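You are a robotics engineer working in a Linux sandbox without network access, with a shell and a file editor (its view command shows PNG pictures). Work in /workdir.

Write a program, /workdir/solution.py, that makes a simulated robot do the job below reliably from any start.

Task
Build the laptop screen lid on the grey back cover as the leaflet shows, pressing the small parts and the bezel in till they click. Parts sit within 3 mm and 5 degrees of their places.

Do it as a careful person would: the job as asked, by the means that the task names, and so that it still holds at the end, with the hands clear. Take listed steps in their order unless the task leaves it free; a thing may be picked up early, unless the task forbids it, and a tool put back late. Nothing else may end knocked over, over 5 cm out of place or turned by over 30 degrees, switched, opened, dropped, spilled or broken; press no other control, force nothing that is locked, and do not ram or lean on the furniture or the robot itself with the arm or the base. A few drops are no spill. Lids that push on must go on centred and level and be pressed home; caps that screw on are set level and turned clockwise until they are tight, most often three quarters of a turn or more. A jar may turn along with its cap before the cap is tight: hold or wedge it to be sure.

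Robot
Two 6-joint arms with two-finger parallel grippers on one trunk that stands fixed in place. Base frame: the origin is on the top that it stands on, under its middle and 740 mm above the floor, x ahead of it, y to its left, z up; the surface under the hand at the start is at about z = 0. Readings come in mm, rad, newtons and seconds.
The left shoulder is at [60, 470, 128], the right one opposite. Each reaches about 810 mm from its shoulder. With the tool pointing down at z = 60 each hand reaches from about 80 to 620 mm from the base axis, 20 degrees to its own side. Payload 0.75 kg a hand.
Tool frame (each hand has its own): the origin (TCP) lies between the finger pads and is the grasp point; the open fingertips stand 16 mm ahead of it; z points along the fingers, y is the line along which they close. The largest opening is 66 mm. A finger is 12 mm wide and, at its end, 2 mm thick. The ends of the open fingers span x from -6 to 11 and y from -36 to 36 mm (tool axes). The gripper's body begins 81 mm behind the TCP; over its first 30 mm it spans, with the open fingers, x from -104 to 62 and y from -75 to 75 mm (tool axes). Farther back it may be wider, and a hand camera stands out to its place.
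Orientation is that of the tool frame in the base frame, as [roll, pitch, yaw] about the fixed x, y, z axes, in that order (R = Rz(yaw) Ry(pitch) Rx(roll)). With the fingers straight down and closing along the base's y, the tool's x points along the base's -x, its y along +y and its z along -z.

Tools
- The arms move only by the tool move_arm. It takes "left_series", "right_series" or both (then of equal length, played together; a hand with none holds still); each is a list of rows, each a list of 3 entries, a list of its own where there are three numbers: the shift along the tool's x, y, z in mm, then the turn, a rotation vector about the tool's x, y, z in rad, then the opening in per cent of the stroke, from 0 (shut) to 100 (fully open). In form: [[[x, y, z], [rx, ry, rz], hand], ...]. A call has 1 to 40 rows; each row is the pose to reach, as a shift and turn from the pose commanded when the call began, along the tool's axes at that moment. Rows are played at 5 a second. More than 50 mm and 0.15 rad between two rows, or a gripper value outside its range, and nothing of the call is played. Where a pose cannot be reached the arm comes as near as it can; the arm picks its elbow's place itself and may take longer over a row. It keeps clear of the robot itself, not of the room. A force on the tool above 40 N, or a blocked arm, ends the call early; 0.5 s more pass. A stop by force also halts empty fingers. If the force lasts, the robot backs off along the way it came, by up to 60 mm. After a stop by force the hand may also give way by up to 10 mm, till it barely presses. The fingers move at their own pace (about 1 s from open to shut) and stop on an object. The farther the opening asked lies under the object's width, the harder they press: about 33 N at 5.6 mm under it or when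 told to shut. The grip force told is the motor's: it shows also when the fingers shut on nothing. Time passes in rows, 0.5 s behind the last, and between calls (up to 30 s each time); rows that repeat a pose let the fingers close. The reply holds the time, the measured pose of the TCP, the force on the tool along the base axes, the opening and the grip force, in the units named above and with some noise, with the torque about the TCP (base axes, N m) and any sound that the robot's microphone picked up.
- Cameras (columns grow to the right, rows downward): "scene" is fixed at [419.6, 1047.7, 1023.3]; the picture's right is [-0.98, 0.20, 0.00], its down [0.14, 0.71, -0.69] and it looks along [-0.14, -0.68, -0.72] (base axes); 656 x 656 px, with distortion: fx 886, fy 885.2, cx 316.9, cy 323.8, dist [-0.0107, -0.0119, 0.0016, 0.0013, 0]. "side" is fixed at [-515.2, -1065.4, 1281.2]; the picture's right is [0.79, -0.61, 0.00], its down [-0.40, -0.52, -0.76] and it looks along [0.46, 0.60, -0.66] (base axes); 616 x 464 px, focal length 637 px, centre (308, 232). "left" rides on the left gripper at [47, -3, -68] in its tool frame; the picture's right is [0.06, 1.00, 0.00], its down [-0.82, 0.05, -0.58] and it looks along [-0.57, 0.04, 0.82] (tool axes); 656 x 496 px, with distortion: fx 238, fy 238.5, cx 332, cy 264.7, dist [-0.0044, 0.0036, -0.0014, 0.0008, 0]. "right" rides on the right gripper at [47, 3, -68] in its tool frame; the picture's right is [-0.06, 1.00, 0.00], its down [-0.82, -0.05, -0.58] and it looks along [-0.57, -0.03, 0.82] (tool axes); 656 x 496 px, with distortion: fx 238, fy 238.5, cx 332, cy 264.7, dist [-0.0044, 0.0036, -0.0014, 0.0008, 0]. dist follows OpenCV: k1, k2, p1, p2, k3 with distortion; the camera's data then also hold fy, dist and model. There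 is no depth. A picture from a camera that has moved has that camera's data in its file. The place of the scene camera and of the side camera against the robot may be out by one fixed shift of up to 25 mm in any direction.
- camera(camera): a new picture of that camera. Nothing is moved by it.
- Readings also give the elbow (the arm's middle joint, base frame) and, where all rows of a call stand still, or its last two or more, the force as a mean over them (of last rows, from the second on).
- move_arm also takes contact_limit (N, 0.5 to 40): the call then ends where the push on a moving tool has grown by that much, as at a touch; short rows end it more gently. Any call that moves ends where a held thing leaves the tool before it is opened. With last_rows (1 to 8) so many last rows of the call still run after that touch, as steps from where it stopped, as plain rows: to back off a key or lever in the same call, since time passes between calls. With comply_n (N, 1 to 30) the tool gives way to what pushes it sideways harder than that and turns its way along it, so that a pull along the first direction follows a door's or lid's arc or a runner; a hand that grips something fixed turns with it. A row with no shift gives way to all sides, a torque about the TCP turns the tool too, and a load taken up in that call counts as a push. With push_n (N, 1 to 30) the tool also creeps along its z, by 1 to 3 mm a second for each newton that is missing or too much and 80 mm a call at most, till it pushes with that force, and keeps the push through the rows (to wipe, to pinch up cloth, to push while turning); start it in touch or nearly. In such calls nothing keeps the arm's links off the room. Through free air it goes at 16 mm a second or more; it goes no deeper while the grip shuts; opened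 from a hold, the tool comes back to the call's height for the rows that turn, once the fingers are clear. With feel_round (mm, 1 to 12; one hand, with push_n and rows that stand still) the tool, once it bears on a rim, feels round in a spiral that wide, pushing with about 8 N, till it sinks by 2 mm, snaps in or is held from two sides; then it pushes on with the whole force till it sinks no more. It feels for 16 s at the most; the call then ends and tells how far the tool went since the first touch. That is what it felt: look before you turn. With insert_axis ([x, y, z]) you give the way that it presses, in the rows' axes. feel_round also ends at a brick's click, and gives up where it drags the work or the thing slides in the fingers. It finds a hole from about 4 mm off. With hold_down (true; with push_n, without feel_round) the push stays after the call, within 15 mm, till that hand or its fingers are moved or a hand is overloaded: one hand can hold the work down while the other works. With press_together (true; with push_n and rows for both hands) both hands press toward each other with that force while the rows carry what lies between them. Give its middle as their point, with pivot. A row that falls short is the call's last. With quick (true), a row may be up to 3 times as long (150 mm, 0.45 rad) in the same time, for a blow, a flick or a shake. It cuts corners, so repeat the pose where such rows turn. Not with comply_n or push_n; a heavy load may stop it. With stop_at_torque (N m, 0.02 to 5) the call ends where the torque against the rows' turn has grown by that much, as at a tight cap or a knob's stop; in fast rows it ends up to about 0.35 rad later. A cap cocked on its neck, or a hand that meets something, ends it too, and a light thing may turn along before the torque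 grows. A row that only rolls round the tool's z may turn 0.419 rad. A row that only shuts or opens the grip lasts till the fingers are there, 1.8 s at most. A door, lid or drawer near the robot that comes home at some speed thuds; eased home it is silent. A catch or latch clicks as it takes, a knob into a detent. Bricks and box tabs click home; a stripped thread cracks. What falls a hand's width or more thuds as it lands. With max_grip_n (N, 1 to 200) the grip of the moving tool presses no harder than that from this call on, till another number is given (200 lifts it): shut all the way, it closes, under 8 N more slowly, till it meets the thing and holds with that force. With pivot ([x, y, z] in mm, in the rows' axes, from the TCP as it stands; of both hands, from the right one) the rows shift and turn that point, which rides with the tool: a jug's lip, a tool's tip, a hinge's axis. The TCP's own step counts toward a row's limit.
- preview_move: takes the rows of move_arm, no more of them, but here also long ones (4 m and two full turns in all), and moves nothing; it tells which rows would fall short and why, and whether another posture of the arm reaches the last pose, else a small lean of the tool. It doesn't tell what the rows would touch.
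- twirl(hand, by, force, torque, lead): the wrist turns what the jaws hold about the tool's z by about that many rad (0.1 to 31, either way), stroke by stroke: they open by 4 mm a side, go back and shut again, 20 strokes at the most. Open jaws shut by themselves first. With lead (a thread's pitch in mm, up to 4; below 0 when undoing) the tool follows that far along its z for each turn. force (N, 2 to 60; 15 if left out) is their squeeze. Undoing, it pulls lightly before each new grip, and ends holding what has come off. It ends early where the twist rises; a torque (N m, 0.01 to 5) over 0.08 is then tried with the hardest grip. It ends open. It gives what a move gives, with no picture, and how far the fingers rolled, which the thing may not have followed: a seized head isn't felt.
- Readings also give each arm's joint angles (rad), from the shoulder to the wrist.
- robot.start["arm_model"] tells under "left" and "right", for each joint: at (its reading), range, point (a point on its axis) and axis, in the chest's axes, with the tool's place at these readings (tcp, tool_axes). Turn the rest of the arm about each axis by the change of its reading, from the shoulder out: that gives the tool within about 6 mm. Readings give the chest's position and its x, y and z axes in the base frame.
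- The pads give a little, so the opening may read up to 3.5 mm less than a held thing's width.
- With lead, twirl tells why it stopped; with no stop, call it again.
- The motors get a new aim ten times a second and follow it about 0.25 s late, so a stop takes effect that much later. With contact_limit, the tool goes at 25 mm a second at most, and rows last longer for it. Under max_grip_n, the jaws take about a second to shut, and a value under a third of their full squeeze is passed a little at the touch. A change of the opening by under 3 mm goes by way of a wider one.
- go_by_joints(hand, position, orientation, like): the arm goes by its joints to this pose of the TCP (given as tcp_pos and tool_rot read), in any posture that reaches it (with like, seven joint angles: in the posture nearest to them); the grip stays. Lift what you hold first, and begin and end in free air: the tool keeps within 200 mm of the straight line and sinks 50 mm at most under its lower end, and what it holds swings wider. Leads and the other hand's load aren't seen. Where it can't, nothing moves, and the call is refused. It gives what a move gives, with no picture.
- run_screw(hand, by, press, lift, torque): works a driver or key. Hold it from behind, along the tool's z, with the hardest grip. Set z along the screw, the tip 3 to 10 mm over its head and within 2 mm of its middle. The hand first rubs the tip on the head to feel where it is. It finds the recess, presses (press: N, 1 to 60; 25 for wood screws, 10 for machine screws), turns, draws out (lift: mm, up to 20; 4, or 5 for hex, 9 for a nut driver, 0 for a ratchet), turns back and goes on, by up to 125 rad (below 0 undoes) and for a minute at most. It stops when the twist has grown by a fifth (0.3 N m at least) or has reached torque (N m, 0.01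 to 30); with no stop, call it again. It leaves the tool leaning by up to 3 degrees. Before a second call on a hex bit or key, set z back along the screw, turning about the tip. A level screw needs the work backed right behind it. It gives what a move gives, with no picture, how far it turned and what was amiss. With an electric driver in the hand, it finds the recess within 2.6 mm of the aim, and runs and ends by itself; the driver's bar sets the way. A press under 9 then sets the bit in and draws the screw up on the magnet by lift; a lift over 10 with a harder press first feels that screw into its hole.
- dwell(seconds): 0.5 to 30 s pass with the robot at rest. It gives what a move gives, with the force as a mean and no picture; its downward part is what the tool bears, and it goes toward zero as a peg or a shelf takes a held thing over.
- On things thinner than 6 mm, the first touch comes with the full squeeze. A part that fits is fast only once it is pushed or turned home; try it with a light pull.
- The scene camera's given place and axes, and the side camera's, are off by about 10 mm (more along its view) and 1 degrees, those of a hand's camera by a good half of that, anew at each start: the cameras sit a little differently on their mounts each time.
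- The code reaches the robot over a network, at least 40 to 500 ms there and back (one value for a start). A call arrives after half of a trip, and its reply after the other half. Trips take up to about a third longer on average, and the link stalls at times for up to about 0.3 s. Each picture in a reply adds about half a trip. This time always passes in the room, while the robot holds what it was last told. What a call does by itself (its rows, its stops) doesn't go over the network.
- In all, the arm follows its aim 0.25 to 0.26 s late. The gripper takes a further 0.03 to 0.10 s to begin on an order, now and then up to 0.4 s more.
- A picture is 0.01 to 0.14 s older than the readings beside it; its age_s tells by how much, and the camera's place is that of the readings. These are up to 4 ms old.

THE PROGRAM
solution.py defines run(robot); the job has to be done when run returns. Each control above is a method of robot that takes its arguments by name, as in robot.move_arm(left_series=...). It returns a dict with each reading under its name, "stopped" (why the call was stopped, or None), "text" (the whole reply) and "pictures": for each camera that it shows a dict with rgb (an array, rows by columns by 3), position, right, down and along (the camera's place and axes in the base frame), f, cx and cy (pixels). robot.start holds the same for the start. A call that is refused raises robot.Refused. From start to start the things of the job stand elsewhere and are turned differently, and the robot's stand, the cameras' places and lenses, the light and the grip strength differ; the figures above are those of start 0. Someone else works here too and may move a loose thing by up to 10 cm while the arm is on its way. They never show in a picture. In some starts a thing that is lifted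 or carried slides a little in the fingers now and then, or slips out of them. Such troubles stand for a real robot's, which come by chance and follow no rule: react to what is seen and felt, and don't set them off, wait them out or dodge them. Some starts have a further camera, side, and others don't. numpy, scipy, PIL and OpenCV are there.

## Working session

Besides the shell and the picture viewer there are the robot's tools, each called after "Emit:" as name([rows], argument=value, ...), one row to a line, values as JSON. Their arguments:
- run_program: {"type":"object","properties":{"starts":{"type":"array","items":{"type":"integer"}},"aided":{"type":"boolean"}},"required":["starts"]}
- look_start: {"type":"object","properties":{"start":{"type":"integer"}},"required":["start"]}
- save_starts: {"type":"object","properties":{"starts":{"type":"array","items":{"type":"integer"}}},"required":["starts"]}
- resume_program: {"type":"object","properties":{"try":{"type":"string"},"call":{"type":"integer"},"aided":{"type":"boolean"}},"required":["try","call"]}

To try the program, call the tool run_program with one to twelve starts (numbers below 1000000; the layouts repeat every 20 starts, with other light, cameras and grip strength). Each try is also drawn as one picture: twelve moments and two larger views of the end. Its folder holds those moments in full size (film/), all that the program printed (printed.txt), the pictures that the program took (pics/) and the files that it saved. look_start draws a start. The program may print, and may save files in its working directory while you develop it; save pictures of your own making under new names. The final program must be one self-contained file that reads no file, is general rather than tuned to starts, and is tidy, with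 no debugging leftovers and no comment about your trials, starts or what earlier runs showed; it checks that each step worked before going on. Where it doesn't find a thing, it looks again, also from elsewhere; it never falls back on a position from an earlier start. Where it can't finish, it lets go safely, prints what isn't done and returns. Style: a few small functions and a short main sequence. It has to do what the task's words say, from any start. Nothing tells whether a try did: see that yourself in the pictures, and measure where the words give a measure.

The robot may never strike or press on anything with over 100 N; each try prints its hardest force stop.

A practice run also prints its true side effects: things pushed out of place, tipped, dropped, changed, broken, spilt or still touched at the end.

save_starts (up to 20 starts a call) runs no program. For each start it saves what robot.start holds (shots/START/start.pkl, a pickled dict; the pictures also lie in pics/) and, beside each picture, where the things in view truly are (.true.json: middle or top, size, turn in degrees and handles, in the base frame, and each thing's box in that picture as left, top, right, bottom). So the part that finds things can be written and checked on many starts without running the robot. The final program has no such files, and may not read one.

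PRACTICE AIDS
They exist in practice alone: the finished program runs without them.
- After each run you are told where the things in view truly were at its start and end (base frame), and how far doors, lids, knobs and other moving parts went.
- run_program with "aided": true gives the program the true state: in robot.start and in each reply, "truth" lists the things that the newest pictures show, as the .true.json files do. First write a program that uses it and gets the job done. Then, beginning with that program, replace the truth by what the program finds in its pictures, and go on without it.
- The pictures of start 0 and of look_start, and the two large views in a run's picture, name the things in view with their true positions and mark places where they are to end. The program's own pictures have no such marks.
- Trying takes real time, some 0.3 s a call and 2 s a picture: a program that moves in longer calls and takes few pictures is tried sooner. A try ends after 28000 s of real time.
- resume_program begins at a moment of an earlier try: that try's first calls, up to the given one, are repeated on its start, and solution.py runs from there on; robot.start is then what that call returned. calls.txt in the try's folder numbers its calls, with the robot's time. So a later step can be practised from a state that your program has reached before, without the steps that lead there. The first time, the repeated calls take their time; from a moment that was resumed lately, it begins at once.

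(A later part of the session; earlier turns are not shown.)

```bash
cd /workdir && wc -l src/*.py && cat dev/build.sh && cat src/90_job.py
```

```text
    16 src/00_head.py
    70 src/10_geometry.py
    45 src/25_view.py
   210 src/30_fit.py
   100 src/35_things.py
   108 src/40_kinematics.py
    49 src/42_room.py
   209 src/45_arm.py
   165 src/50_search.py
   202 src/60_bench.py
   129 src/65_survey.py
   106 src/70_plan.py
   299 src/80_handling.py
   276 src/90_job.py
  1984 total
#!/bin/bash
# build.sh            -> final solution.py (debug lines '#> ' stripped)
# build.sh dev [more] -> debug lines on, dev/debug.py and more files appended
cd /workdir; python3 - "$@" <<'PY'
import sys,glob,re
dev=sys.argv[1:2]==['dev']
parts=[open(f).read().strip('\n') for f in sorted(glob.glob('src/*.py'))+(['dev/debug.py']+sys.argv[2:])*dev]
s='\n\n\n'.join(parts)+'\n'
s=s.replace('#> ','') if dev else re.sub(r'(?m)^ *#> .*\n','',s)
compile(s,'solution.py','exec');open('solution.py','w').write(s);print(s.count('\n'),'lines')
PY
# ---------------------------------------------------------------- the job

SEATS = {'left hinge': [(-89.3, 112, FLOOR)], 'right hinge': [(-89.3, -112, FLOOR)],
         'panel': [(3, 0, FLOOR + 3)], 'bezel': [(0, 0, FLOOR + .1)],
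         **{kind: part[3] for kind, part in SMALL_PARTS.items()}}


def approach(bench, thing, goals):
    """Plans the thing's move, hovers over it and plans again with what is seen from there."""
    move = plan_move(bench, thing, goals)
    for _ in range(4):
        if not move or thing_on_top(bench, thing, move):
            return move
        #> say('== move', thing.kind, move.arm.side, round(move.cost, 1), 'grasp', showp(move.grasp), 'from', showp(thing.pose), 'to', showp(move.goal))
        bench.move, move.arm.opening = move, move.width + 26
        bench.go(move.arm, pose(UP * HOVER) @ thing.pose @ move.grasp)
        find_again(bench, move.arm, thing)
        move = plan_move(bench, thing, goals, move.arm)
        if move and hovers_over(move.arm, thing.pose @ move.grasp):
            return move
    raise Trouble(f'the hand did not get over the {thing.kind}')


def set_aside(bench, thing, goals):
    """Takes the thing to one of the (pose, cost) goals on the bench, or else moves what lies on it."""
    move = approach(bench, thing, goals)
    large = thing_on_top(bench, thing, move)
    if large:
        return clear_away(bench, large, [thing.points()])
    if not move:
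        raise Trouble(f'the {thing.kind} cannot be set aside')
    pick(bench, move)
    put_down(bench, move.goal)


def roll_over(bench, bumper):
    """Tips a bumper on to its next long side, or takes it to where that can be done. Its sides all look alike."""
    spots = [spot for s in BOTH for spot in spots_aside(bench, bumper, bench.nest.place + [-100, s * 220, 0], 50, [])]
    middle = 4 * UP
    tipping = nudge(np.array([0, 0, .7, 0, rad(68), 0]), middle)
    tipped = [(spot @ tipping, cost) for spot, cost in spots if not bench.is_over_lid(bumper.place)]
    set_aside(bench, bumper, tipped + [(spot, cost + 15) for spot, cost in spots])
    if tilt_of(bumper.pose) > rad(45):
        bench.misfits, bench.failed = 1, []
    bumper.pose = flat(*carry(bumper.pose, middle)[:2], 0, yaw_of(bumper.pose))


def clear_away(bench, large, points):
    """Moves the loose panel to a bare place beside the work, or shifts the bezel till the points are uncovered."""
    was = large.place
    first_place, _ = bench.covered.setdefault(large.kind, (was, large.footprint()))
    if large.kind == 'bezel':
        goals = spots_aside(bench, large, np.r_[first_place[:2], 8], 105, [(group, 12 / len(points)) for group in points])
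    else:
        arm = min(bench.arms, key=lambda arm: arm.sign * sum(bezel.place[1] for bezel in bench.sightings('bezel')))
        centre = bench.nest.place + [0, arm.sign * 560, 0]
        tops = [TopView(view_from_above(bench, centre + [x, 0, 0], 300), 5, 1.5, []) for x in (-110, 90)]
        clutter = np.unique(np.vstack([top.places[top.clutter()] for top in tops]) // 15, axis=0) * 15 + 7.5
        clutter = clutter[large.gaps(clutter) > 20]
        strange = np.unique(clutter[~bench.holds_place(clutter)] // 30, axis=0) * 30
        bench.strange = np.c_[strange + [15, 15, 45], np.full(len(strange), 20)]
        goals = spots_aside(bench, large, centre, 120, [(clutter, 10)])
    set_aside(bench, large, goals)
    bench.clues.append(was)


def look_under(bench, large, kind):
    """Moves the panel or the bezel off the ground that it has covered all along, and looks there for that kind."""
    first_place, points = bench.covered.get(large.kind, (large.place, large.footprint()))
    points = points[large.gaps(points) < 8]
    bench.covered[large.kind] = first_place, points
    if len(points) and not bench.credible(kind):
        clear_away(bench, large, points[::len(points) // 40 + 1, None])
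        follow_clues(bench, kind)


def find(bench, kind):
    """The clearest sighting of a kind. If there is none it looks again, also under the panel and the bezel."""
    follow_clues(bench, kind, ORDER[len(bench.built):].count(kind))
    look_everywhere(bench, kind, .9)
    for cover_up in ('panel', 'bezel', 'bezel'):
        for large in bench.sightings(cover_up):
            look_under(bench, large, kind)
    look_everywhere(bench, kind, -.9)
    if not bench.credible(kind):
        bench.astray.add(kind)
        bench.clues.append(bench.nest.place)
    if not bench.sightings(kind):
        raise Trouble(f'no {kind} was found')
    return (bench.credible(kind) or bench.sightings(kind))[0]


def free_seats(bench, thing):
    """The (pose, cost) goals that are still open to a thing; small parts go in either way round."""
    def taken(seat, things):
        return any(other is not thing and other.kind == thing.kind and norm(other.place - seat[:3, 3]) < 25 for other in things)

    seats = [bench.nest.pose @ pose(seat) for seat in SEATS[thing.kind]]
    return [(seat @ flat(0, 0, 0, yaw), 20 * taken(seat, bench.loose)) for seat in seats if not taken(seat, bench.built)
            for yaw in ((0, np.pi) if thing.kind in SMALL_PARTS else (0,))]


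def sits_in(bench, arm, thing, goal):
    """Looks whether the thing, just let go, lies in its seat."""
    arm.grip(WIDEST)
    thing.pose = pose(UP * .7) @ goal
    views = look_at_seat(bench, arm, thing.kind)
    if thing.kind in SMALL_PARTS:  # its seat's edges are so like its own that only a much better fit elsewhere counts
        others = [body for body in bench.bodies() if body is not thing]
        score = Thing(thing.kind, thing.pose, spread_of(.8, .7, .01, .025)).measure(views[0], others, 3, (6, 3), 0).score
        thing.spread = spread_of(3, 1, .04, .25)
        thing.measure(views[0], others, 16, least=max(score + .2, .6))
    else:
        thing.spread = spread_of(2, 2.5, .02, .02)
        score = bench.measure(thing, views, 8)
    miss = difference(thing.pose, goal)
    #> say('SITS', thing.kind, round(score, 2), show(miss)); note_truth(bench, thing)
    if thing.kind == 'panel':  # it gives no click, so nothing else tells that it rests on a rib
        return score > .4 and abs(miss[:2]).max() < 1.8 and miss[2] < 1 + .3 * bench.misfits and tilt_of(thing.pose) < rad(1)
    play = min(1 + .4 * bench.misfits, 2.5) if thing.kind == 'bezel' else 2.5
    return (score > .35 or thing.kind in SMALL_PARTS) and norm(miss[:2]) < play and miss[2] < 4.5 and abs(miss[5]) < rad(4)


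def square_up(bench, thing, goal):
    """Sets a part straight that has clicked in askew, by shutting the fingers on it."""
    for _ in range(2):
        thing.pose = goal
        arm = grip_in_seat(bench, thing)
        lower(bench, goal, (1,))
        let_go(bench)
        if sits_in(bench, arm, thing, goal):
            return
    print(f'the {thing.kind} has clicked in but looks askew')


def pressing_points(kind):
    """The points of a thing that are pressed, one after the other, till it clicks. The panel only lies in its place."""
    if kind in SMALL_PARTS:
        length, _, height, _ = SMALL_PARTS[kind]
        return [(0, y, height) for y in ([0, length / 4, -length / 4] if length > 20 else [0, 0])]
    all_round = [(x, y, 9) for x, y in ((-86, 0), (89, 30), (0, 137), (0, -137), (-86, 0))]
    return {'panel': [], 'bezel': all_round}.get(kind, [(0, 0, 1.7)] * 2)


def press_home(bench, move):
    """Checks that the thing lies in its seat, and presses on it till it has clicked."""
    thing, goal, seating = move.thing, move.goal, SEATINGS[move.thing.kind]
    bench.misfits += 1
    if not sits_in(bench, move.arm, thing, goal):
        if not bench.clicked():
            raise Trouble(f'the {thing.kind} does not sit in its seat')
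        if thing.kind in SMALL_PARTS:
            square_up(bench, thing, goal)
    if thing.kind == 'panel':  # it has no catch, so it counts as clicked where it lies
        bench.sounds.append('snap')
    for point in pressing_points(thing.kind):
        if bench.clicked():
            break
        height = press_on(bench, carry(goal, point), seating)
        #> note_truth(bench, thing)
        thing.pose = pose(UP * max(height, .7)) @ goal
        if height > seating.proud and not bench.clicked():
            raise Trouble(f'the {thing.kind} stands proud of its seat')
        if 'snap' in bench.sounds:
            break
    if 'snap' not in bench.sounds:
        raise Trouble(f'the {thing.kind} did not click')
    thing.pose = goal
    bench.strike_off(thing)
    bench.built.append(thing)
    bench.move = None


def tug(bench, hinge):
    """Levers a hinge under the bezel home, by a light pull on the leaf that sticks out."""
    arm, clicks = grip_in_seat(bench, Thing('hinge leaf', hinge.pose)), bench.clicks()
    for _ in range(3):
        if not bench.clicked() and bench.clicks() <= clicks:
            arm.glide(pose(UP * 1.6) @ arm.tips(), .2)
            #> say('tug', hinge.kind, show(difference(arm.tips() @ bench.hold.grip, hinge.pose)), arm.reply[arm.side + '_force'])
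    arm.grip(arm.width + 6)
    let_go(bench)


def mend(bench):
    """If a pop is left unanswered, a part has come out again: sets those that can be got at home, the nearest first."""
    covered = bench.built[:ORDER.index('bezel')] if len(bench.built) > ORDER.index('bezel') else []
    suspects = sorted((thing for thing in bench.built if thing not in covered or 'hinge' in thing.kind),
                      key=lambda thing: norm(thing.place - bench.built[-1].place))
    for thing in 2 * suspects[:2] + 2 * suspects:
        bench.failed = []
        if bench.clicked():
            return
        if thing in covered:
            attempt(bench, tug, thing)
        elif thing.kind != 'panel':
            attempt(bench, press_on, carry(thing.pose, pressing_points(thing.kind)[0]), SEATINGS[thing.kind])


def put_in(bench, move):
    pick(bench, move)
    touch_down(bench, move.goal)
    let_go(bench)
    press_home(bench, move)


def work_on(bench, kind):
    """One step toward fitting a thing of that kind: clears the way, hands it across, or fits it."""
    for move in bench.failed[-1:]:
        if bench.clicked() and move.thing.kind == kind and norm(move.thing.place - move.goal[:3, 3]) < 12:
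            return press_home(bench, move)
    bench.sounds[:] = ['pop'] * -bench.clicks()
    for large in bench.sightings(*LARGE):
        if large.kind != kind and bench.nest.gaps(large.points(200)).min() < 15:
            return clear_away(bench, large, [bench.nest.points()])
    thing = find(bench, kind)
    if kind == 'bumper' and bench.misfits > 1:  # it may have toppled
        return roll_over(bench, thing)
    move = approach(bench, thing, free_seats(bench, thing))
    large = thing_on_top(bench, thing, move)
    if large:
        clear_away(bench, large, [thing.points()])
    elif move:
        put_in(bench, move)
    else:
        between_arms = np.r_[bench.nest.place[0] - 170, 0, 0]
        set_aside(bench, thing, spots_aside(bench, thing, between_arms, 70, []))


def fit(bench, kind):
    """Fits one thing of that kind, starting afresh after each trouble."""
    count, bench.failed, bench.misfits = len(bench.built), [], 0
    bench.sounds.clear()
    for _ in range(18):
        failures = len(bench.failed)
        attempt(bench, work_on, kind)
        if len(bench.built) > count:
            return
        if len(bench.failed) > failures and not bench.clicked():
            attempt(bench, look_over)
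    raise Trouble(f'the {kind} could not be fitted')


def withdraw(bench, arm):
    """Takes the hand away from the work. What it could not put back, it first lets straight down."""
    if bench.hold and bench.hold.arm is arm:
        with contextlib.suppress(Trouble):
            arm.sink()
        let_go(bench)
    bench.park(arm)


def build(bench):
    if not attempt(bench, get_to_know):
        get_to_know(bench)
    for kind in ORDER[len(bench.built):]:
        #> say('=====', kind); checkpoint(bench)
        fit(bench, kind)
        mend(bench)
        if not bench.clicked():
            print(f'a part came unclicked as the {kind} went in, and could not be set home again')


def run(robot):
    #> robot = Logged(robot)
    bench = Bench(robot)
    #> DBG.bench = bench
    for step, *arguments in [(build,)] + [(withdraw, arm) for arm in bench.arms]:
        try:
            step(bench, *arguments)
        except (Trouble, robot.Refused) as trouble:
            print(trouble)
        #> except Exception as e: say(traceback.format_exc()); print('CRASH', repr(e))
    if len(bench.built) < len(ORDER):
        print('not fitted:', ', '.join(ORDER[len(bench.built):]))
    #> finish(bench)
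```

```bash
cd /workdir && cat src/80_handling.py
```

```text
# ---------------------------------------------------------------- picking, putting and pressing

# How a kind is put in: the height over its seat where it first touches, the forces with which it is pressed in
# the grip, one after the other till it snaps, those for the shut fingertips if it has not, and the height that
# these feel at which it must be resting on something else.
Seating = collections.namedtuple('Seating', 'touch forces pokes proud')
SEATINGS = collections.defaultdict(lambda: Seating(1.5, (2,), (0, 3, 6, 10), 4), {
    'left hinge': Seating(6, (1.5,), (0, 3, 6, 10), 4.5), 'right hinge': Seating(6, (1.5,), (0, 3, 6, 10), 4.5),
    'panel': Seating(2.5, (3,), (), 0), 'bezel': Seating(2, (3,), (3, 7, 10, 13), 4.5),
    'cap': Seating(5.5, (2, 4), (0, 2, 4), 3), 'bumper': Seating(4.2, (3,), (0, 3, 6, 10), 3)})
GRASP_TOLERANCE = np.array([1, 1, .7, .02, .02, .02])
LINE_UP = 6.  # how far over its first touch a thing is lined up


class Hold:
    """A thing between the fingers of an arm."""

    def __init__(self, move):
        self.arm, self.thing, self.grasp, self.width, self.origin = move.arm, move.thing, move.grasp, move.width, move.thing.pose
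        grip = inv(self.arm.tips()) @ self.origin
        # the closing fingers centre the thing and square it up
        held = grip @ move.grasp
        squaring = np.cross(held[:3, 1], [0, 1, 0]) * (self.thing.kind not in LARGE)
        self.grip = nudge(np.r_[0, -held[1, 3], 0, squaring], held[:3, 3]) @ grip

    def follow(self):
        self.thing.pose = self.arm.tips() @ self.grip

    def points(self, count):
        """Points all over the thing, in the tips' frame."""
        return carry(self.grip @ inv(self.thing.pose), self.thing.points(count))

    def is_empty(self):
        return self.arm.width < max(self.width - 3.5, .35)

    def check(self):
        if self.is_empty() or self.arm.width > self.width + 2.5:
            raise Trouble(f'the {self.thing.kind} is not in the fingers as it should be')

    def fit(self, bench, views, give, tries):
        """The score and the grip that the views show, if the thing may have moved by so much along the tips' axes."""
        self.follow()
        tips = self.arm.tips()
        axes = np.kron(np.eye(2), tips[:3, :3]) * give
        self.thing.spread = spread_of(.05, .05, .001, .001)
        self.thing.loosen(axes @ axes.T, tips[:3, 3])
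        return bench.measure(self.thing, views, tries), inv(tips) @ self.thing.pose

    def measure(self, bench, views, may_have_slid=True):
        """Sees in the views how the thing sits in the fingers now."""
        self.check()
        if self.thing.kind in SMALL_PARTS:  # too small to tell its tilt
            give, slide = [.8, .3, .15, .003, .003, .012], [4, .3, .15, .003, .003, .012]
        elif self.thing.kind in LARGE:
            give, slide = [1.5, .5, .5, .03, .03, .012], [6, 1, 2, .08, .1, .025]
        else:
            give, slide = [1, .3, .3, .012, .03, .015], [3, .5, 1, .03, .1, .03]
        score, grip = self.fit(bench, views, give, 3)
        if self.thing.kind in SMALL_PARTS and bench.is_over_lid(self.thing.place):
            score, grip = score + .1, self.grip  # the lid's edges behind it would draw it aside
        if may_have_slid and score < .6:
            slid_score, slid_grip = self.fit(bench, views, slide, 12)
            grip = slid_grip if slid_score > max(score + .17, .5) else grip
            #> grip is slid_grip and say('SLID', round(score, 2), round(slid_score, 2), show(difference(grip, self.grip)))
        self.grip = grip
        self.follow()
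        #> note_truth(bench, self.thing)


def leeway(bench, thing, across):
    """How far off a thing at rest may be from where it was seen."""
    if thing.kind in LARGE:
        return spread_of(across, .5, .006, .02)
    return spread_of(across * .6, .7, .02, .05) if bench.is_over_lid(thing.place) else spread_of(across, .2, .004, .05)


def find_again(bench, arm, thing):
    """Finds the thing from where the hand hovers now. It may have been moved since it was last seen."""
    view, before = bench.look(arm), thing.pose
    bench.check_large(view)
    bench.notice([view])
    recognised, thing.spread = thing.pose is not before, leeway(bench, thing, 4)
    least = .3 if thing.kind in SMALL_PARTS and bench.is_over_lid(thing.place) else .5
    if thing in bench.loose and thing.measure(view, bench.bodies(), 6).score < least and not recognised:
        bench.forget(thing)
    if thing not in bench.loose:
        raise Trouble(f'the {thing.kind} is not where it was seen')


def close_on(bench, move):
    """Brings the open fingers exactly beside the thing and shuts them."""
    arm, tips = move.arm, move.thing.pose @ move.grasp
    arm.settle(tips, GRASP_TOLERANCE, 6)
    #> say('at grasp', show(difference(tips, arm.tips())), 'bias', arm.bias * 1e3)
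    if not arm.settle(tips, 2.3 * GRASP_TOLERANCE, 3):
        raise Trouble(f'the fingers did not get down beside the {move.thing.kind}')
    bench.hold = Hold(move)
    arm.grip(0)
    #> say('width', arm.width)
    bench.hold.check()


def pick(bench, move):
    """Grips the thing that the hand hovers over, and lifts it."""
    arm, thing, snaps = move.arm, move.thing, bench.sounds.count('snap')
    bench.move, arm.opening, tips = move, move.opening, thing.pose @ move.grasp
    arm.glide(pose(UP * 3) @ tips, .3)
    arm.settle(tips, 2 * GRASP_TOLERANCE, 3)
    if arm.tips()[2, 3] > tips[2, 3] + 4:
        raise Trouble(f'the fingers met something over the {thing.kind}')
    thing.spread = leeway(bench, thing, 2)
    if thing.measure(bench.look(arm), bench.bodies(), 3).score < .25:
        bench.forget(thing)
        raise Trouble(f'the {thing.kind} is no longer between the fingers')
    close_on(bench, move)
    if bench.sounds.count('snap') > snaps:
        raise Trouble(f'the {thing.kind} clicked in as it was gripped')
    low = pose(UP * 15) @ arm.tips()
    arm.follow(arm.line(arm.tips(), low, bench.off_base(arm, low), pose(UP * 13) @ bench.off_base(arm, low)), .2)
    bench.hold.measure(bench, [bench.look(arm)])


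def carry_over(bench, goal, height):
    hold = bench.hold
    bench.travel(hold.arm, pose(UP * height) @ goal @ inv(hold.grip), .45 if hold.thing.kind in LARGE else .8)
    hold.check()


def let_go(bench):
    """Takes the push off, opens the fingers a little and lifts them clear."""
    arm = bench.hold.arm
    arm.relax()
    bench.hold.follow()
    arm.grip(arm.width + 12)
    bench.hold = None
    arm.glide(pose(UP * 32) @ arm.tips(), .3)


def lower(bench, goal, forces):
    """Lets the held thing down, and presses harder and harder till it snaps. Tells by how much it misses the goal."""
    hold = bench.hold
    depth = (hold.arm.tips() @ hold.grip @ hold.grasp)[2, 3] - (goal @ hold.grasp)[2, 3]
    for force in forces:
        hold.arm.press(max(depth, 0), force)
        #> say('press', force, show(difference(hold.arm.tips() @ hold.grip, goal)), hold.arm.reply[hold.arm.side + '_force'], hold.arm.width)
        depth = 0
        if bench.clicked():
            break
    hold.follow()
    return difference(hold.thing.pose, goal)


def put_down(bench, goal):
    """Sets the held thing down anywhere on the bench."""
    hold = bench.hold
    carry_over(bench, goal, 20)
    hold.arm.glide(pose(UP * 7) @ goal @ inv(hold.grip), .25)
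    lower(bench, goal, (0, 2))
    let_go(bench)
    hold.thing.spread = spread_of(3, 3, .03, .03)
    if hold.thing.kind in LARGE:
        bench.check_large(bench.look(hold.arm))


def side_view_pose(bench, arm):
    """A pose from which the free hand sees its own end of the lid: from straight above, if the other leaves it room."""
    for yaw, lean, eye in ((90, 15, (0, 145, 165)), (90, 25, (0, 205, 155)), (-90, -25, (0, 265, 155))):
        turn = rot_z(arm.sign * rad(yaw)) @ rot_y(rad(lean))
        tips = bench.nest.pose @ pose(np.multiply(eye, (1, arm.sign, 1)) - turn @ arm.mount[:3, 3], turn)
        if arm.reaches(tips) and bench.clearance(arm, [arm.joints_for(tips)]) > 20:
            break
    #> say('side view', yaw, lean, arm.reaches(tips), round(bench.clearance(arm, [arm.joints_for(tips)])))
    return tips


def look_at_seat(bench, arm, kind):
    """Views of a thing at its seat. A large one, which hides much of the lid, is also seen from the other hand."""
    return [bench.look(arm, kind != 'panel')] + ([bench.look(bench.other(arm), True)] if kind in LARGE else [])


def line_up(bench, goal):
    """Brings the held thing just over its seat, by nudging and looking in turn."""
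    hold, kind = bench.hold, bench.hold.thing.kind
    arm, touch = hold.arm, pose(UP * SEATINGS[kind].touch) @ goal
    tolerance = np.array([.7, .7, 2, .014, .014, .005] if kind in LARGE else [.7, .7, 2.3, .03, .03, .02])
    views = look_at_seat(bench, arm, kind)
    hold.measure(bench, views, kind != 'cap')  # a black cap does not show against the bezel
    far_end_missing = kind == 'bezel' and hold.thing.measure(views[1], bench.bodies(), least=1).score < .35
    if (far_end_missing and len(bench.failed) < 3) or not arm.reaches(goal @ inv(hold.grip)):
        raise Trouble(f'the {kind} hangs askew in the fingers')
    arm.glide(pose(UP * (LINE_UP + 1)) @ touch @ inv(hold.grip), .3)
    for number in range(6):
        arm.settle(touch, .8 * tolerance, 6, LINE_UP, hold.grip)
        views = look_at_seat(bench, arm, kind)
        if kind not in SMALL_PARTS:  # so near its seat, a small part's edges can't be told from the seat's
            hold.measure(bench, views, False)
        #> say('miss', show(difference(touch, hold.thing.pose))); kind in SMALL_PARTS and note_truth(bench, hold.thing)
        if arm.settle(touch, tolerance * (1.1 + number / 5), 0, LINE_UP, hold.grip):
            return
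    raise Trouble(f'the {kind} could not be lined up')


def touch_down(bench, goal):
    """Sets the held thing in its seat. If it lands beside it or stays high, it is lifted and lined up anew."""
    hold, kind, aim = bench.hold, bench.hold.thing.kind, goal
    for number in range(4):
        carry_over(bench, goal, 25)
        if kind in LARGE and number == 0:
            helper = bench.other(hold.arm)
            helper.opening = WIDEST
            bench.travel(helper, side_view_pose(bench, helper))
        line_up(bench, aim)
        miss = lower(bench, goal, (0,))
        #> say('TOUCH', kind, show(miss))
        centred = abs(miss[:2]).max() < (1.2 if kind in SMALL_PARTS else 1.6) + .2 * number
        if centred and not bench.clicked():
            miss = lower(bench, goal, SEATINGS[kind].forces)
        if bench.clicked() or (centred and abs(miss[:2]).max() < 3 and miss[2] < 4.5 + number):
            return
        aim = pose(np.r_[np.clip(-miss[:2] / 4, -.6, .6), 0]) @ aim
        hold.arm.glide(pose(UP * 3) @ hold.arm.tips(), .2)
        if bench.clicked():
            lower(bench, goal, (0,))
            return
    raise Trouble(f'the {kind} does not go into its seat')


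def grip_in_seat(bench, thing):
    """Shuts the fingers on a part that sits in the lid, and tells the arm that does."""
    move = plan_move(bench, thing, [(thing.pose, 0)])
    if not move:
        raise Trouble(f'the {thing.kind} cannot be gripped in its seat')
    move.arm.opening = move.opening + 6
    bench.go(move.arm, pose(UP * 15) @ thing.pose @ move.grasp)
    bench.look(move.arm)
    close_on(bench, move)
    return move.arm


def press_on(bench, point, seating):
    """Presses on a point of a part with the shut fingertips, harder and harder till it has clicked.

    Tells how far over the point the tips stayed. A loose part that does not go down at a light push is not forced.
    """
    options = []
    for arm, yaw, lean in itertools.product(bench.arms, np.arange(4) * np.pi / 2, (0, .2, -.2, .4, -.4)):
        tips = pose(point, bench.nest.pose[:3, :3] @ rot_z(yaw) @ rot_y(lean)) @ pose((-5 * np.sign(lean), 0, 0))
        cost = reach_cost(arm, tips) + 5 * abs(lean) + norm(arm.joints_for(tips) - arm.joints) / 2
        options.append((cost + crowding_cost(bench, arm, tips, 0, bench.scenery), arm, tips))
    _, arm, tips = min(options, key=lambda option: option[0])
    arm.opening = 0
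    bench.go(arm, pose(UP * 18) @ tips)
    bench.look(arm)
    arm.settle(tips, [1, 1, 3, .04, .04, .06], 6, 10)
    depth = arm.tips()[2, 3] - tips[2, 3]
    for force in seating.pokes:
        arm.press(max(depth, 0), force)
        #> say('poke', carry(inv(bench.nest.pose), point), force, show(difference(arm.tips(), tips)), arm.reply[arm.side + '_force'])
        depth, height = 0, arm.tips()[2, 3] - tips[2, 3]
        if bench.clicked() or (height > seating.proud and force > seating.pokes[0]):
            break
    arm.relax()
    arm.glide(pose(UP * 28) @ arm.tips())
    return height


def back_off(bench):
    """After a trouble: takes the hands up from the work, and puts back what they still hold."""
    hold, move, bench.move = bench.hold, bench.move, None
    if move:
        bench.failed.append(move)
        if hold.is_empty() if hold else bench.is_over_lid(move.thing.place):
            bench.astray.add(move.thing.kind)
    if hold:
        hold.follow()
        if hold.is_empty():
            bench.forget(hold.thing)
            bench.hold = None
        elif bench.clicked() or norm(hold.thing.place - hold.origin[:3, 3]) < 8:
            let_go(bench)
    for arm in bench.arms:
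        arm.bias = np.zeros(6)
        if arm.tips()[2, 3] < 40:
            arm.glide(pose(UP * 35) @ arm.tips(), .3)
        if not arm.in_step:
            arm.resync()
    if bench.hold:
        put_down(bench, hold.origin)


def attempt(bench, action, *arguments):
    """Carries out an action, and backs off if it runs into trouble. Tells whether it went through."""
    for number in range(5):
        try:
            back_off(bench) if number else action(bench, *arguments)
            return number == 0
        except Trouble as trouble:
            print(trouble)
    raise Trouble('the hands cannot be got clear')
```

```bash
cd /workdir && cat src/00_head.py src/10_geometry.py src/25_view.py src/30_fit.py src/35_things.py | grep -v '^ *#> '
```

```text
"""Builds the laptop screen lid on the grey back cover, in the order of the leaflet.

Everything is measured with the hand cameras, by laying box models of the things on the edges in the
pictures. Lengths are in mm, angles in rad and poses are 4 x 4 matrices. Each thing has its own frame
with z = 0 at its underside, turned as it lies in the finished lid: x away from the robot, y to the left.
"""
import collections
import contextlib
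import functools
import itertools
import re

import cv2
import numpy as np
from scipy.spatial.distance import cdist
from scipy.spatial.transform import Rotation
# ---------------------------------------------------------------- geometry

inv = np.linalg.inv
norm = np.linalg.norm
rad = np.radians
UP = np.array([0., 0., 1.])


def rot(vector):
    return cv2.Rodrigues(np.array(vector, float))[0]


def rot_vector(matrix):
    return Rotation.from_matrix(matrix[:3, :3]).as_rotvec()


def rot_x(angle):
    return rot([angle, 0, 0])


def rot_y(angle):
    return rot([0, angle, 0])


def rot_z(angle):
    return rot([0, 0, angle])


def pose(place=(0, 0, 0), turn=None):
    result = np.eye(4)
    result[:3, 3] = place
    if turn is not None:
        result[:3, :3] = turn
    return result


def flat(x, y, z, yaw=0.):
    return pose((x, y, z), rot_z(yaw))


def carry(frame, points):
    return np.asarray(points, float) @ frame[:3, :3].T + frame[:3, 3]


def nudge(step, pivot):
    """The motion that turns by step[3:] about the pivot and shifts by step[:3]."""
    turn = rot(step[3:])
    return pose(pivot + step[:3] - turn @ pivot, turn)


def difference(goal, now):
    """The step that nudges the pose now, about its own origin, to the goal."""
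    return np.r_[goal[:3, 3] - now[:3, 3], rot_vector(goal[:3, :3] @ now[:3, :3].T)]


def yaw_of(frame):
    return np.arctan2(frame[1, 0] - frame[0, 1], frame[0, 0] + frame[1, 1])


def tilt_of(frame):
    return np.arccos(np.clip(frame[2, 2], -1, 1))


def wrap(angle, period=2 * np.pi):
    return (angle + period / 2) % period - period / 2


def spread_of(across, up, tilt, yaw):
    """The covariance of a pose that may be off by so much."""
    return np.diag(np.square([across, across, up, tilt, tilt, yaw]))
# ---------------------------------------------------------------- pictures

class View:
    """A picture, the pose of its camera and a mask of the pixels that the fingers leave free."""

    def __init__(self, picture, camera):
        self.rgb, self.camera = picture['rgb'], camera
        self.focal = np.array([picture['f'], picture.get('fy', picture['f'])], float)
        self.centre = np.array([picture['cx'], picture['cy']], float)
        self.distortion = np.array(picture.get('dist', np.zeros(5)), float)
        self.smooth = cv2.GaussianBlur(self.rgb.astype('f4'), (0, 0), .7)
        self.grain = 1.2 * np.median(norm(self.smooth[::5, 2::4] - self.smooth[::5, :-2:4], axis=2))
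        self.free = np.zeros(self.rgb.shape[:2], 'u1')
        self.free[3:-3, 3:-3] = 1

    def project(self, points):
        seen = (points - self.camera[:3, 3]) @ self.camera[:3, :3]
        x, y = (np.clip(seen[..., axis] / np.maximum(seen[..., 2], 1e-3), -4, 4) for axis in (0, 1))
        k1, k2, p1, p2, k3 = self.distortion
        r = np.minimum(x * x + y * y, 4)
        bulge = 1 + r * (k1 + r * (k2 + r * k3)) + 2 * (p1 * y + p2 * x)
        return np.stack([x * bulge + p2 * r, y * bulge + p1 * r], -1) * self.focal + self.centre

    def rays(self, pixels):
        if not len(pixels):
            return np.zeros((0, 3))
        plain = cv2.undistortPoints(((pixels - self.centre) / self.focal)[:, None], np.eye(3), self.distortion)
        return np.c_[plain[:, 0], np.ones(len(plain))] @ self.camera[:3, :3].T

    def shows(self, points):
        pixels = np.clip(self.project(points).round().astype(int), 0, np.array(self.free.shape[::-1]) - 1)
        return self.free[pixels[..., 1], pixels[..., 0]] > 0

    def edge_normals(self, points, along):
        """Where edge points show, the direction across the edge there and the pixels to the next point."""
        pixels = self.project(points)
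        tangents = self.project(points + along) - pixels
        lengths = norm(tangents, axis=1) + 1e-9
        return pixels, np.c_[tangents[:, 1], -tangents[:, 0]] / lengths[:, None], lengths

    def edge_slopes(self, points, normals):
        """How many pixels each point moves across its edge for a mm along the three axes."""
        seen = (points - self.camera[:3, 3]) @ self.camera[:3, :3]
        slopes = np.c_[normals, -(normals * seen[:, :2]).sum(1) / seen[:, 2]] * (self.focal[0] / seen[:, 2:])
        return slopes @ self.camera[:3, :3].T
# ---------------------------------------------------------------- fitting box models to pictures

class Shape:
    """A rigid thing made of boxes (x0, x1, y0, y1, z0, z1, colour), with points along their edges.

    The boxes in rounded stand for round parts: they hide things but have no edges. The rings
    (x, y, z, radius) are round holes in top faces.
    """

    def __init__(self, boxes, spacing=1., rounded=(), rings=()):
        every = list(boxes) + list(rounded)
        self.low = np.array([[min(b[0:2]), min(b[2:4]), min(b[4:6])] for b in every], 'f4')
        self.high = np.array([[max(b[0:2]), max(b[2:4]), max(b[4:6])] for b in every], 'f4')
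        self.colours = np.array([b[6] for b in every], float)
        self.size = (self.high.max(0) - self.low.min(0)).astype(float)
        edges = []
        for low, high in zip(self.low[:len(boxes)], self.high):
            for side in itertools.product((-1, 0, 1), repeat=3):
                if side.count(0) == 1:
                    along = np.array(side) == 0
                    count = int(((high - low) @ along - 1) / spacing)
                    middle = (low + high + (high - low) * side) / 2
                    edges.append([(middle + (k - (count - 1) / 2) * spacing * along, along * spacing, side)
                                  for k in range(count)])
        for (*centre, radius), quarter in itertools.product(rings, range(4)):
            turns = [rot_z(np.pi / 2 * (quarter + k / 3)) for k in range(3)]
            edges.append([(centre + turn[:, 0] * radius, turn[:, 1] * radius / 2, UP) for turn in turns])
        self.points, self.along, self.sides = np.array(sum(edges, []), float).transpose(1, 0, 2)
        self.edge_numbers = np.repeat(np.arange(len(edges)), [len(edge) for edge in edges])

    def cast(self, eye, rays):
        """For rays in the shape's frame: the distance to the first box, its index and its face's axis."""
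        scale = 1 / np.where(abs(rays) < 1e-9, 1e-9, rays).astype('f4')
        enter, leave = [], []
        for axis in range(3):
            a = np.outer(scale[:, axis], self.low[:, axis] - np.float32(eye[axis]))
            b = np.outer(scale[:, axis], self.high[:, axis] - np.float32(eye[axis]))
            enter.append(np.minimum(a, b))
            leave.append(np.maximum(a, b))
        near = np.maximum.reduce(enter)
        near[(near > np.minimum.reduce(leave)) | (near < 0)] = np.inf
        every, box = np.arange(len(rays)), near.argmin(1)
        return near[every, box], box, np.argmax([e[every, box] for e in enter], 0)

    def distances(self, points, axes=3):
        """How far the points are from the shape; with two axes, as seen from above."""
        points = points[:, None, :axes]
        beyond = np.maximum(np.maximum(self.low[:, :axes] - points, points - self.high[:, :axes]), 0)
        return np.sqrt((beyond * beyond).sum(2).min(1))


def trace(bodies, eye, rays):
    """What each ray meets among the (shape, pose) bodies: distance, colour (-1: nothing), face axis."""
    distance, colour, face = np.full(len(rays), np.inf), np.full((len(rays), 3), -1.), np.full(len(rays), 2)
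    for shape, frame in bodies:
        far, box, axis = shape.cast(carry(inv(frame), eye), rays @ frame[:3, :3])
        nearer = far < distance
        distance[nearer], colour[nearer], face[nearer] = far[nearer], shape.colours[box[nearer]], axis[nearer]
    return distance, colour, face


Edges = collections.namedtuple('Edges', 'points along colour_steps weights numbers')


def visible_edges(view, bodies, others=()):
    """The edge points of the bodies that should show in the view, among the other bodies."""
    eye = view.camera[:3, 3]
    parts = []
    for index, (shape, frame) in enumerate(bodies):
        facing = ((carry(inv(frame), eye) - shape.points) * shape.sides > 0).any(1)
        parts.append((carry(frame, shape.points[facing]), shape.along[facing] @ frame[:3, :3].T,
                      shape.edge_numbers[facing] * len(bodies) + index, abs(shape.sides[facing]).sum(1) == 1))
    points, along, numbers, ring = map(np.concatenate, zip(*parts))
    scene = list(bodies) + list(others)
    keep = view.shows(points)
    keep[keep] = trace(scene, eye, points[keep] - eye)[0] > .997
    points, along, numbers, ring = points[keep], along[keep], numbers[keep], ring[keep]
    pixels, normals, lengths = view.edge_normals(points, along)
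    _, before, face_before = trace(scene, eye, view.rays(pixels - 1.2 * normals))
    _, after, face_after = trace(scene, eye, view.rays(pixels + 1.2 * normals))
    unlike = (before != after).any(1) | ring
    step = after * np.where(face_after == 2, 1, .7)[:, None] - before * np.where(face_before == 2, 1, .7)[:, None]
    step[~unlike | (before[:, 0] < 0) | (after[:, 0] < 0) | (norm(step, axis=1) < 40)] = 0
    weights = np.minimum(lengths / 3, 1) * np.where(unlike, 1, .4)
    keep = unlike | (face_before != face_after)
    return Edges(points[keep], along[keep], step[keep], weights[keep], numbers[keep])


def edge_candidates(view, pixels, normals, steps, reach):
    """The strongest edges across each point, within reach pixels: their offsets and strengths (0 to 1)."""
    offsets = np.arange(-reach - 1.5, reach + 1.6, .5)
    where = (pixels[:, None] + offsets[None, :, None] * normals[:, None]).astype('f4')
    profile = cv2.remap(view.smooth, where, None, cv2.INTER_LINEAR)
    free = cv2.remap(view.free, where, None, cv2.INTER_NEAREST)
    change = profile[:, 4:] - profile[:, :-4]
    size = norm(change, axis=2)
    agrees = np.einsum('nsc,nc->ns', change, steps) >= .2 * size * norm(steps, axis=1)[:, None]
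    a, b, c = size[:, :-2], size[:, 1:-1], size[:, 2:]
    contrast = np.maximum(b - view.grain, 0) / (profile[:, 3:-3].mean(2) + 25)
    strength = contrast ** 2 / (contrast ** 2 + .01) * ((b > a) & (b >= c) & agrees[:, 1:-1]) * free[:, 3:-3]
    exact = offsets[3:-3] + np.clip(.25 * (a - c) / np.minimum(a - 2 * b + c, -1e-6), -.5, .5)
    best = np.argsort(-strength, 1)[:, :5]
    return np.take_along_axis(exact, best, 1), np.take_along_axis(strength, best, 1)


Fit = collections.namedtuple('Fit', 'motion score support spread')


def fit_edges(view, edges_after, pivot, spread, reaches, step):
    """The motion, from step on, that lays a model's edges, as edges_after(motion) gives them, on the picture's.

    A spread is the covariance of a motion (3 shifts, 3 turns about the pivot). The score is the share
    of the edge points that were found, the support their number.
    """
    prior = inv(spread)
    for reach in reaches:
        motion = nudge(step, pivot)
        edges = edges_after(motion)
        if len(edges.points) < 6:
            return Fit(np.eye(4), 0., 0., spread)
        pixels, normals, _ = view.edge_normals(edges.points, edges.along)
        offsets, strengths = edge_candidates(view, pixels, normals, edges.colour_steps, reach)
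        at_rest = carry(inv(motion), edges.points)
        for blur in np.geomspace(reach / 2, max(reach / 7, .55), 8):
            points = carry(nudge(step, pivot), at_rest)
            misses = offsets - ((view.project(points) - pixels) * normals).sum(1)[:, None]
            likely = strengths * np.exp(-.5 * (misses / blur) ** 2)
            total = likely.sum(1) + 1e-12
            trust = edges.weights * total / (total + .1)
            # The points of one edge share its error, so a long edge counts for little more than a short one.
            trust /= (1 + np.bincount(edges.numbers, trust)[edges.numbers] / (10 * blur ** 2)) * (blur ** 2 + .5)
            slopes = view.edge_slopes(points, normals)
            jacobian = np.c_[slopes, np.cross(points - pivot - step[:3], slopes)]
            information = jacobian.T @ (jacobian * trust[:, None]) + prior
            pull = jacobian.T @ (trust * (likely * misses).sum(1) / total) - prior @ step
            change = np.linalg.solve(information, pull)
            step = np.r_[step[:3] + change[:3], rot_vector(rot(change[3:]) @ rot(step[3:]))]
    support = edges.weights @ (strengths * np.exp(-.5 * (misses / .8) ** 2)).max(1)
    return Fit(nudge(step, pivot), support / edges.weights.sum(), support, inv(information))


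def best_fit(view, edges_after, pivot, spread, tries=1, reaches=(12, 6, 3)):
    """The best of several fits: the first half start anywhere in the spread, the others near the best so far."""
    def step_of(fit):
        return difference(fit.motion @ pose(pivot), pose(pivot))

    def merit(fit):
        return fit.score - .004 * step_of(fit) @ inv(spread) @ step_of(fit)

    dice = np.random.default_rng(0)
    best = fit_edges(view, edges_after, pivot, spread, reaches, np.zeros(6))
    for number in range(1, tries):
        step = np.linalg.cholesky(spread) @ dice.normal(size=6)
        fit = fit_edges(view, edges_after, pivot, spread, reaches, step / 2 + step_of(best) if number > tries / 2 else step)
        if merit(fit) > merit(best) + .01 and fit.support > best.support * .7:
            best = fit
    return best


def fit_bodies(view, bodies, others, pivot, spread, tries=1, reaches=(12, 6, 3)):
    """The common motion of the (shape, pose) bodies that lays them on the picture."""
    def edges_after(motion):
        return visible_edges(view, [(shape, motion @ frame) for shape, frame in bodies], others)
    return best_fit(view, edges_after, pivot, spread, tries, reaches)


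class Thing:
    """A thing's pose, the covariance of that pose and how clearly it was recognised. It serves as a body."""

    def __init__(self, kind, frame, spread=spread_of(3, 1, .01, .05), clarity=1.):
        self.kind, self.shape, self.pose, self.spread, self.clarity = kind, SHAPES[kind], frame, spread, clarity

    def __iter__(self):
        return iter((self.shape, self.pose))

    @property
    def place(self):
        return self.pose[:3, 3]

    def points(self, count=40):
        return carry(self.pose, self.shape.points[::max(len(self.shape.points) // count, 1)])

    def footprint(self):
        """Points all over the ground that it covers."""
        grid = np.mgrid[-160:160:8, -160:160:8, 0:1].reshape(3, -1).T
        return carry(self.pose, grid[self.shape.distances(grid, 2) < 4])

    def gaps(self, points):
        """How far the points lie from it, as seen from above."""
        return self.shape.distances(carry(inv(self.pose), points), 2)

    def spans(self, points, margin):
        """Whether the points lie within its outer bounds, as seen from above."""
        points = carry(inv(self.pose), points)
        return ((points > self.shape.low.min(0) - margin) & (points < self.shape.high.max(0) + margin))[:, :2].all(1)

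    def loosen(self, spread, pivot):
        """Allows for a further motion about the pivot with that covariance."""
        effect = np.eye(6)
        effect[:3, 3:] = np.cross(np.eye(3), pivot - self.place)
        self.spread = self.spread + effect @ spread @ effect.T

    def measure(self, view, others, tries=2, reaches=(12, 6, 3), least=.4):
        """Fits it to the view, and takes the new pose if the fit scores at least that much."""
        fit = fit_bodies(view, [self], [body for body in others if body is not self], self.place, self.spread, tries, reaches)
        if fit.score >= least:
            self.pose, self.spread = fit.motion @ self.pose, fit.spread
        return fit
# ---------------------------------------------------------------- the things of the job

BEIGE, GREY, FOIL, FOAM, MAT = (180, 175, 170), (80, 80, 92), (170, 170, 175), (45, 45, 50), (75, 110, 145)
BLACK, SILVER, CREAM = (35, 35, 38), (160, 160, 165), (190, 185, 170)
SATIN, GLASS = (62, 62, 68), (44, 44, 48)  # black, but glossy: either may show brighter than the other
COPPER, GOLD, RED, PINK = (205, 125, 60), (170, 135, 50), (175, 45, 45), (205, 85, 125)
GREEN, BLUE, WHITE = (35, 95, 65), (30, 80, 150), (205, 205, 210)
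STEEL = (-2, -2, -2)  # mirrors its surroundings, so it may show in any colour
FLOOR = 9.  # the inside of the cover, above the table
BOTH = (1, -1)

ORDER = ('left hinge', 'right hinge', 'aerial', 'aerial', 'microphone', 'webcam', 'catch', 'clip', 'clip',
         'panel', 'bezel', 'cap', 'cap', 'bumper', 'bumper')
# length, width, height and the seats (x, y, z) on the cover
SMALL_PARTS = {
    'aerial': (36, 9, 6, [(91.4, 85.3, FLOOR), (91.4, -85.3, FLOOR)]),
    'microphone': (16, 9, 6, [(91.4, 46.1, FLOOR)]),
    'webcam': (54, 9, 6, [(91.4, 0, FLOOR)]),
    'catch': (12, 9, 6, [(91.4, -46.1, FLOOR)]),
    'clip': (18, 12, 7, [(-88.6, 55, FLOOR), (-88.6, -55, FLOOR)]),
    'cap': (30, 13, 8, [(-110.7, 112, FLOOR + 3), (-110.7, -112, FLOOR + 3)]),
    'bumper': (16, 7, 8, [(90, 126, FLOOR + 5), (90, -126, FLOOR + 5)]),
}


def cover_boxes():
    def raised(x0, x1, y0, y1, height, colour=GREY):
        return x0, x1, y0, y1, FLOOR, FLOOR + height, colour
    boxes = [(-102.5, 102.5, -145, 145, 5.7, FLOOR, GREY), raised(-50, 60, -85, 85, .2, FOIL),
             raised(99.5, 102.5, -145, 145, 2), raised(-102.5, -99.5, -104, 104, 2)]
    for s in BOTH:
        boxes += [raised(x, x + 12, s * 91, s * 102, 1.2, COPPER) for x in (-30, 30)]
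        boxes += [raised(x, x + 24.8, s * 107.6, s * 128.4, 1.6, FOAM) for x in (-67.3, 47.7)]
        boxes += [raised(-89.9, -87.3, s * y - 1.3, s * y + 1.3, 5, GOLD) for y in (100.2, 124.2)]
        boxes += [raised(-102.5, 102.5, s * 142, s * 145, 2), raised(-102.5, -99.5, s * 120, s * 145, 2),
                  raised(82.8, 84.8, s * 105, s * 119, 5.2), raised(-76.4, -77.8, s * 71, s * 85, 5.2),
                  raised(30, 54, s * 134.6, s * 137, 5.2)]
    for length, width, _, seats in SMALL_PARTS.values():
        a, b = width / 2 + 1.35, length / 2 + 1.35
        for (x, y, z), s in itertools.product(seats, BOTH):
            if z == FLOOR:
                boxes += [raised(x + s * a, x + s * (a + .7), y - b + 1, y + b - 1, 1.9),
                          raised(x - a + 1, x + a - 1, y + s * b, y + s * (b + .7), 1.9)]
    return boxes


def nest_shape():
    """The nest with the cover in it. The slopes from its fences down to the cover show no edges."""
    boxes, slopes = [(-113.2, 113.2, -155.7, 155.7, .7, 5.7, BEIGE)], []
    for s in BOTH:
        boxes += [(s * 104.7, s * 109.5, -65.2, 65.2, 5.7, 9.5, BEIGE), (-46.3, 46.3, s * 147.2, s * 151.9, 5.7, 9.5, BEIGE)]
        slopes += [(s * 102.5, s * 104.7, -65.2, 65.2, 5.7, 9.4, GREY), (-46.3, 46.3, s * 145, s * 147.2, 5.7, 9.4, GREY)]
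    return Shape(boxes + cover_boxes(), 3.5, rounded=slopes)


def hinge_shape(s):
    """The left (s = 1) or right hinge, with its origin between the two holes."""
    return Shape([(-7.9, 7.9, -s * 19.8, s * 27.8, 0, 1.7, STEEL), (-18, -7.9, -6, 6, 0, 1, STEEL),
                  (-36, -23, -11, 11, 0, .8, STEEL), (7.9, 105.5, s * 24, s * 27.8, 0, 5.2, STEEL)], 1.5,
                 rounded=[(-25, -16, -13, 13, .5, 8.5, STEEL)], rings=[(0, 12, 1.7, 2.4), (0, -12, 1.7, 2.4)])


def panel_shape():
    return Shape([(-79, 79, -134, 134, 0, 2.9, SILVER), (-69.3, 76.3, -131, 131, 2.9, 3, GLASS),
                  (-79, -69.3, -110.5, 110.5, 2.9, 3, CREAM)]
                 + [(-9, 15, s * 84.5, s * 86.1, 3, 22, BLUE) for s in BOTH], 2.5)


def bezel_shape():
    plates, skirts = [(-101, -69.8, -143.5, 143.5), (75.8, 101, -117.7, 117.7)], []
    for s in BOTH:
        plates += [(-69.8, 75.8, s * 128.8, s * 143.5), (75.8, 101, s * 134.3, s * 143.5),
                   (75.8, 86.1, s * 117.7, s * 134.3), (93.8, 101, s * 117.7, s * 134.3)]
        skirts += [(s * 101, s * 102.5, -145, 145), (-101, 101, s * 143.5, s * 145)]
    pockets = [(86.1, 93.8, s * 117.7, s * 134.3, 5.5, 6, GREY) for s in BOTH]
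    return Shape([(*plate, 8.5, 9, SATIN) for plate in plates] + [(*skirt, 2.6, 9, SATIN) for skirt in skirts], 2.5,
                 rounded=pockets)


def small_shape(kind, colour, *marks, rings=()):
    """A small part, with marks (x0, x1, y0, y1, colour) on its top. Its rounded edges make it look a little smaller."""
    length, width, height = np.subtract(SMALL_PARTS[kind][:3], (.4, .4, .2))
    return Shape([(-width / 2, width / 2, -length / 2, length / 2, .2, height, colour)]
                 + [(*mark[:4], height, height + .05, mark[4]) for mark in marks], rings=rings)


SHAPES = {
    'nest': nest_shape(),
    'tapes and pads': Shape([box for box in cover_boxes() if box[6] in (COPPER, FOAM)], 3.5),
    'left hinge': hinge_shape(1), 'right hinge': hinge_shape(-1), 'panel': panel_shape(), 'bezel': bezel_shape(),
    'hinge leaf': Shape([(-36, -28, -11, 11, 0, .8, STEEL)], 1.5),
    'aerial': small_shape('aerial', BLACK, (-3.8, 3.8, -16.7, 16.7, COPPER)),
    'webcam': small_shape('webcam', GREEN, (-3, 3, 10, 22, FOIL), (-3, 3, -22, -10, FOIL), (-4, 4, -4, 4, FOAM)),
    'microphone': small_shape('microphone', PINK, rings=[(0, 0, 5.8, 1.5)]), 'catch': small_shape('catch', GOLD),
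    'clip': small_shape('clip', WHITE), 'cap': small_shape('cap', BLACK), 'bumper': small_shape('bumper', RED),
    'long bar': Shape([(-7.5, 7.5, -110, 110, 0, 12, BEIGE)], 2.5),
    'short bar': Shape([(-7.5, 7.5, -60, 60, 0, 12, BEIGE)], 2.5),
    'leaflet': Shape([(0, 328, -210, 210, -3, 0, WHITE)], 6),
    'mat': Shape([(-140, 140, -200, 200, -1, 0, MAT)], 100),
}
```

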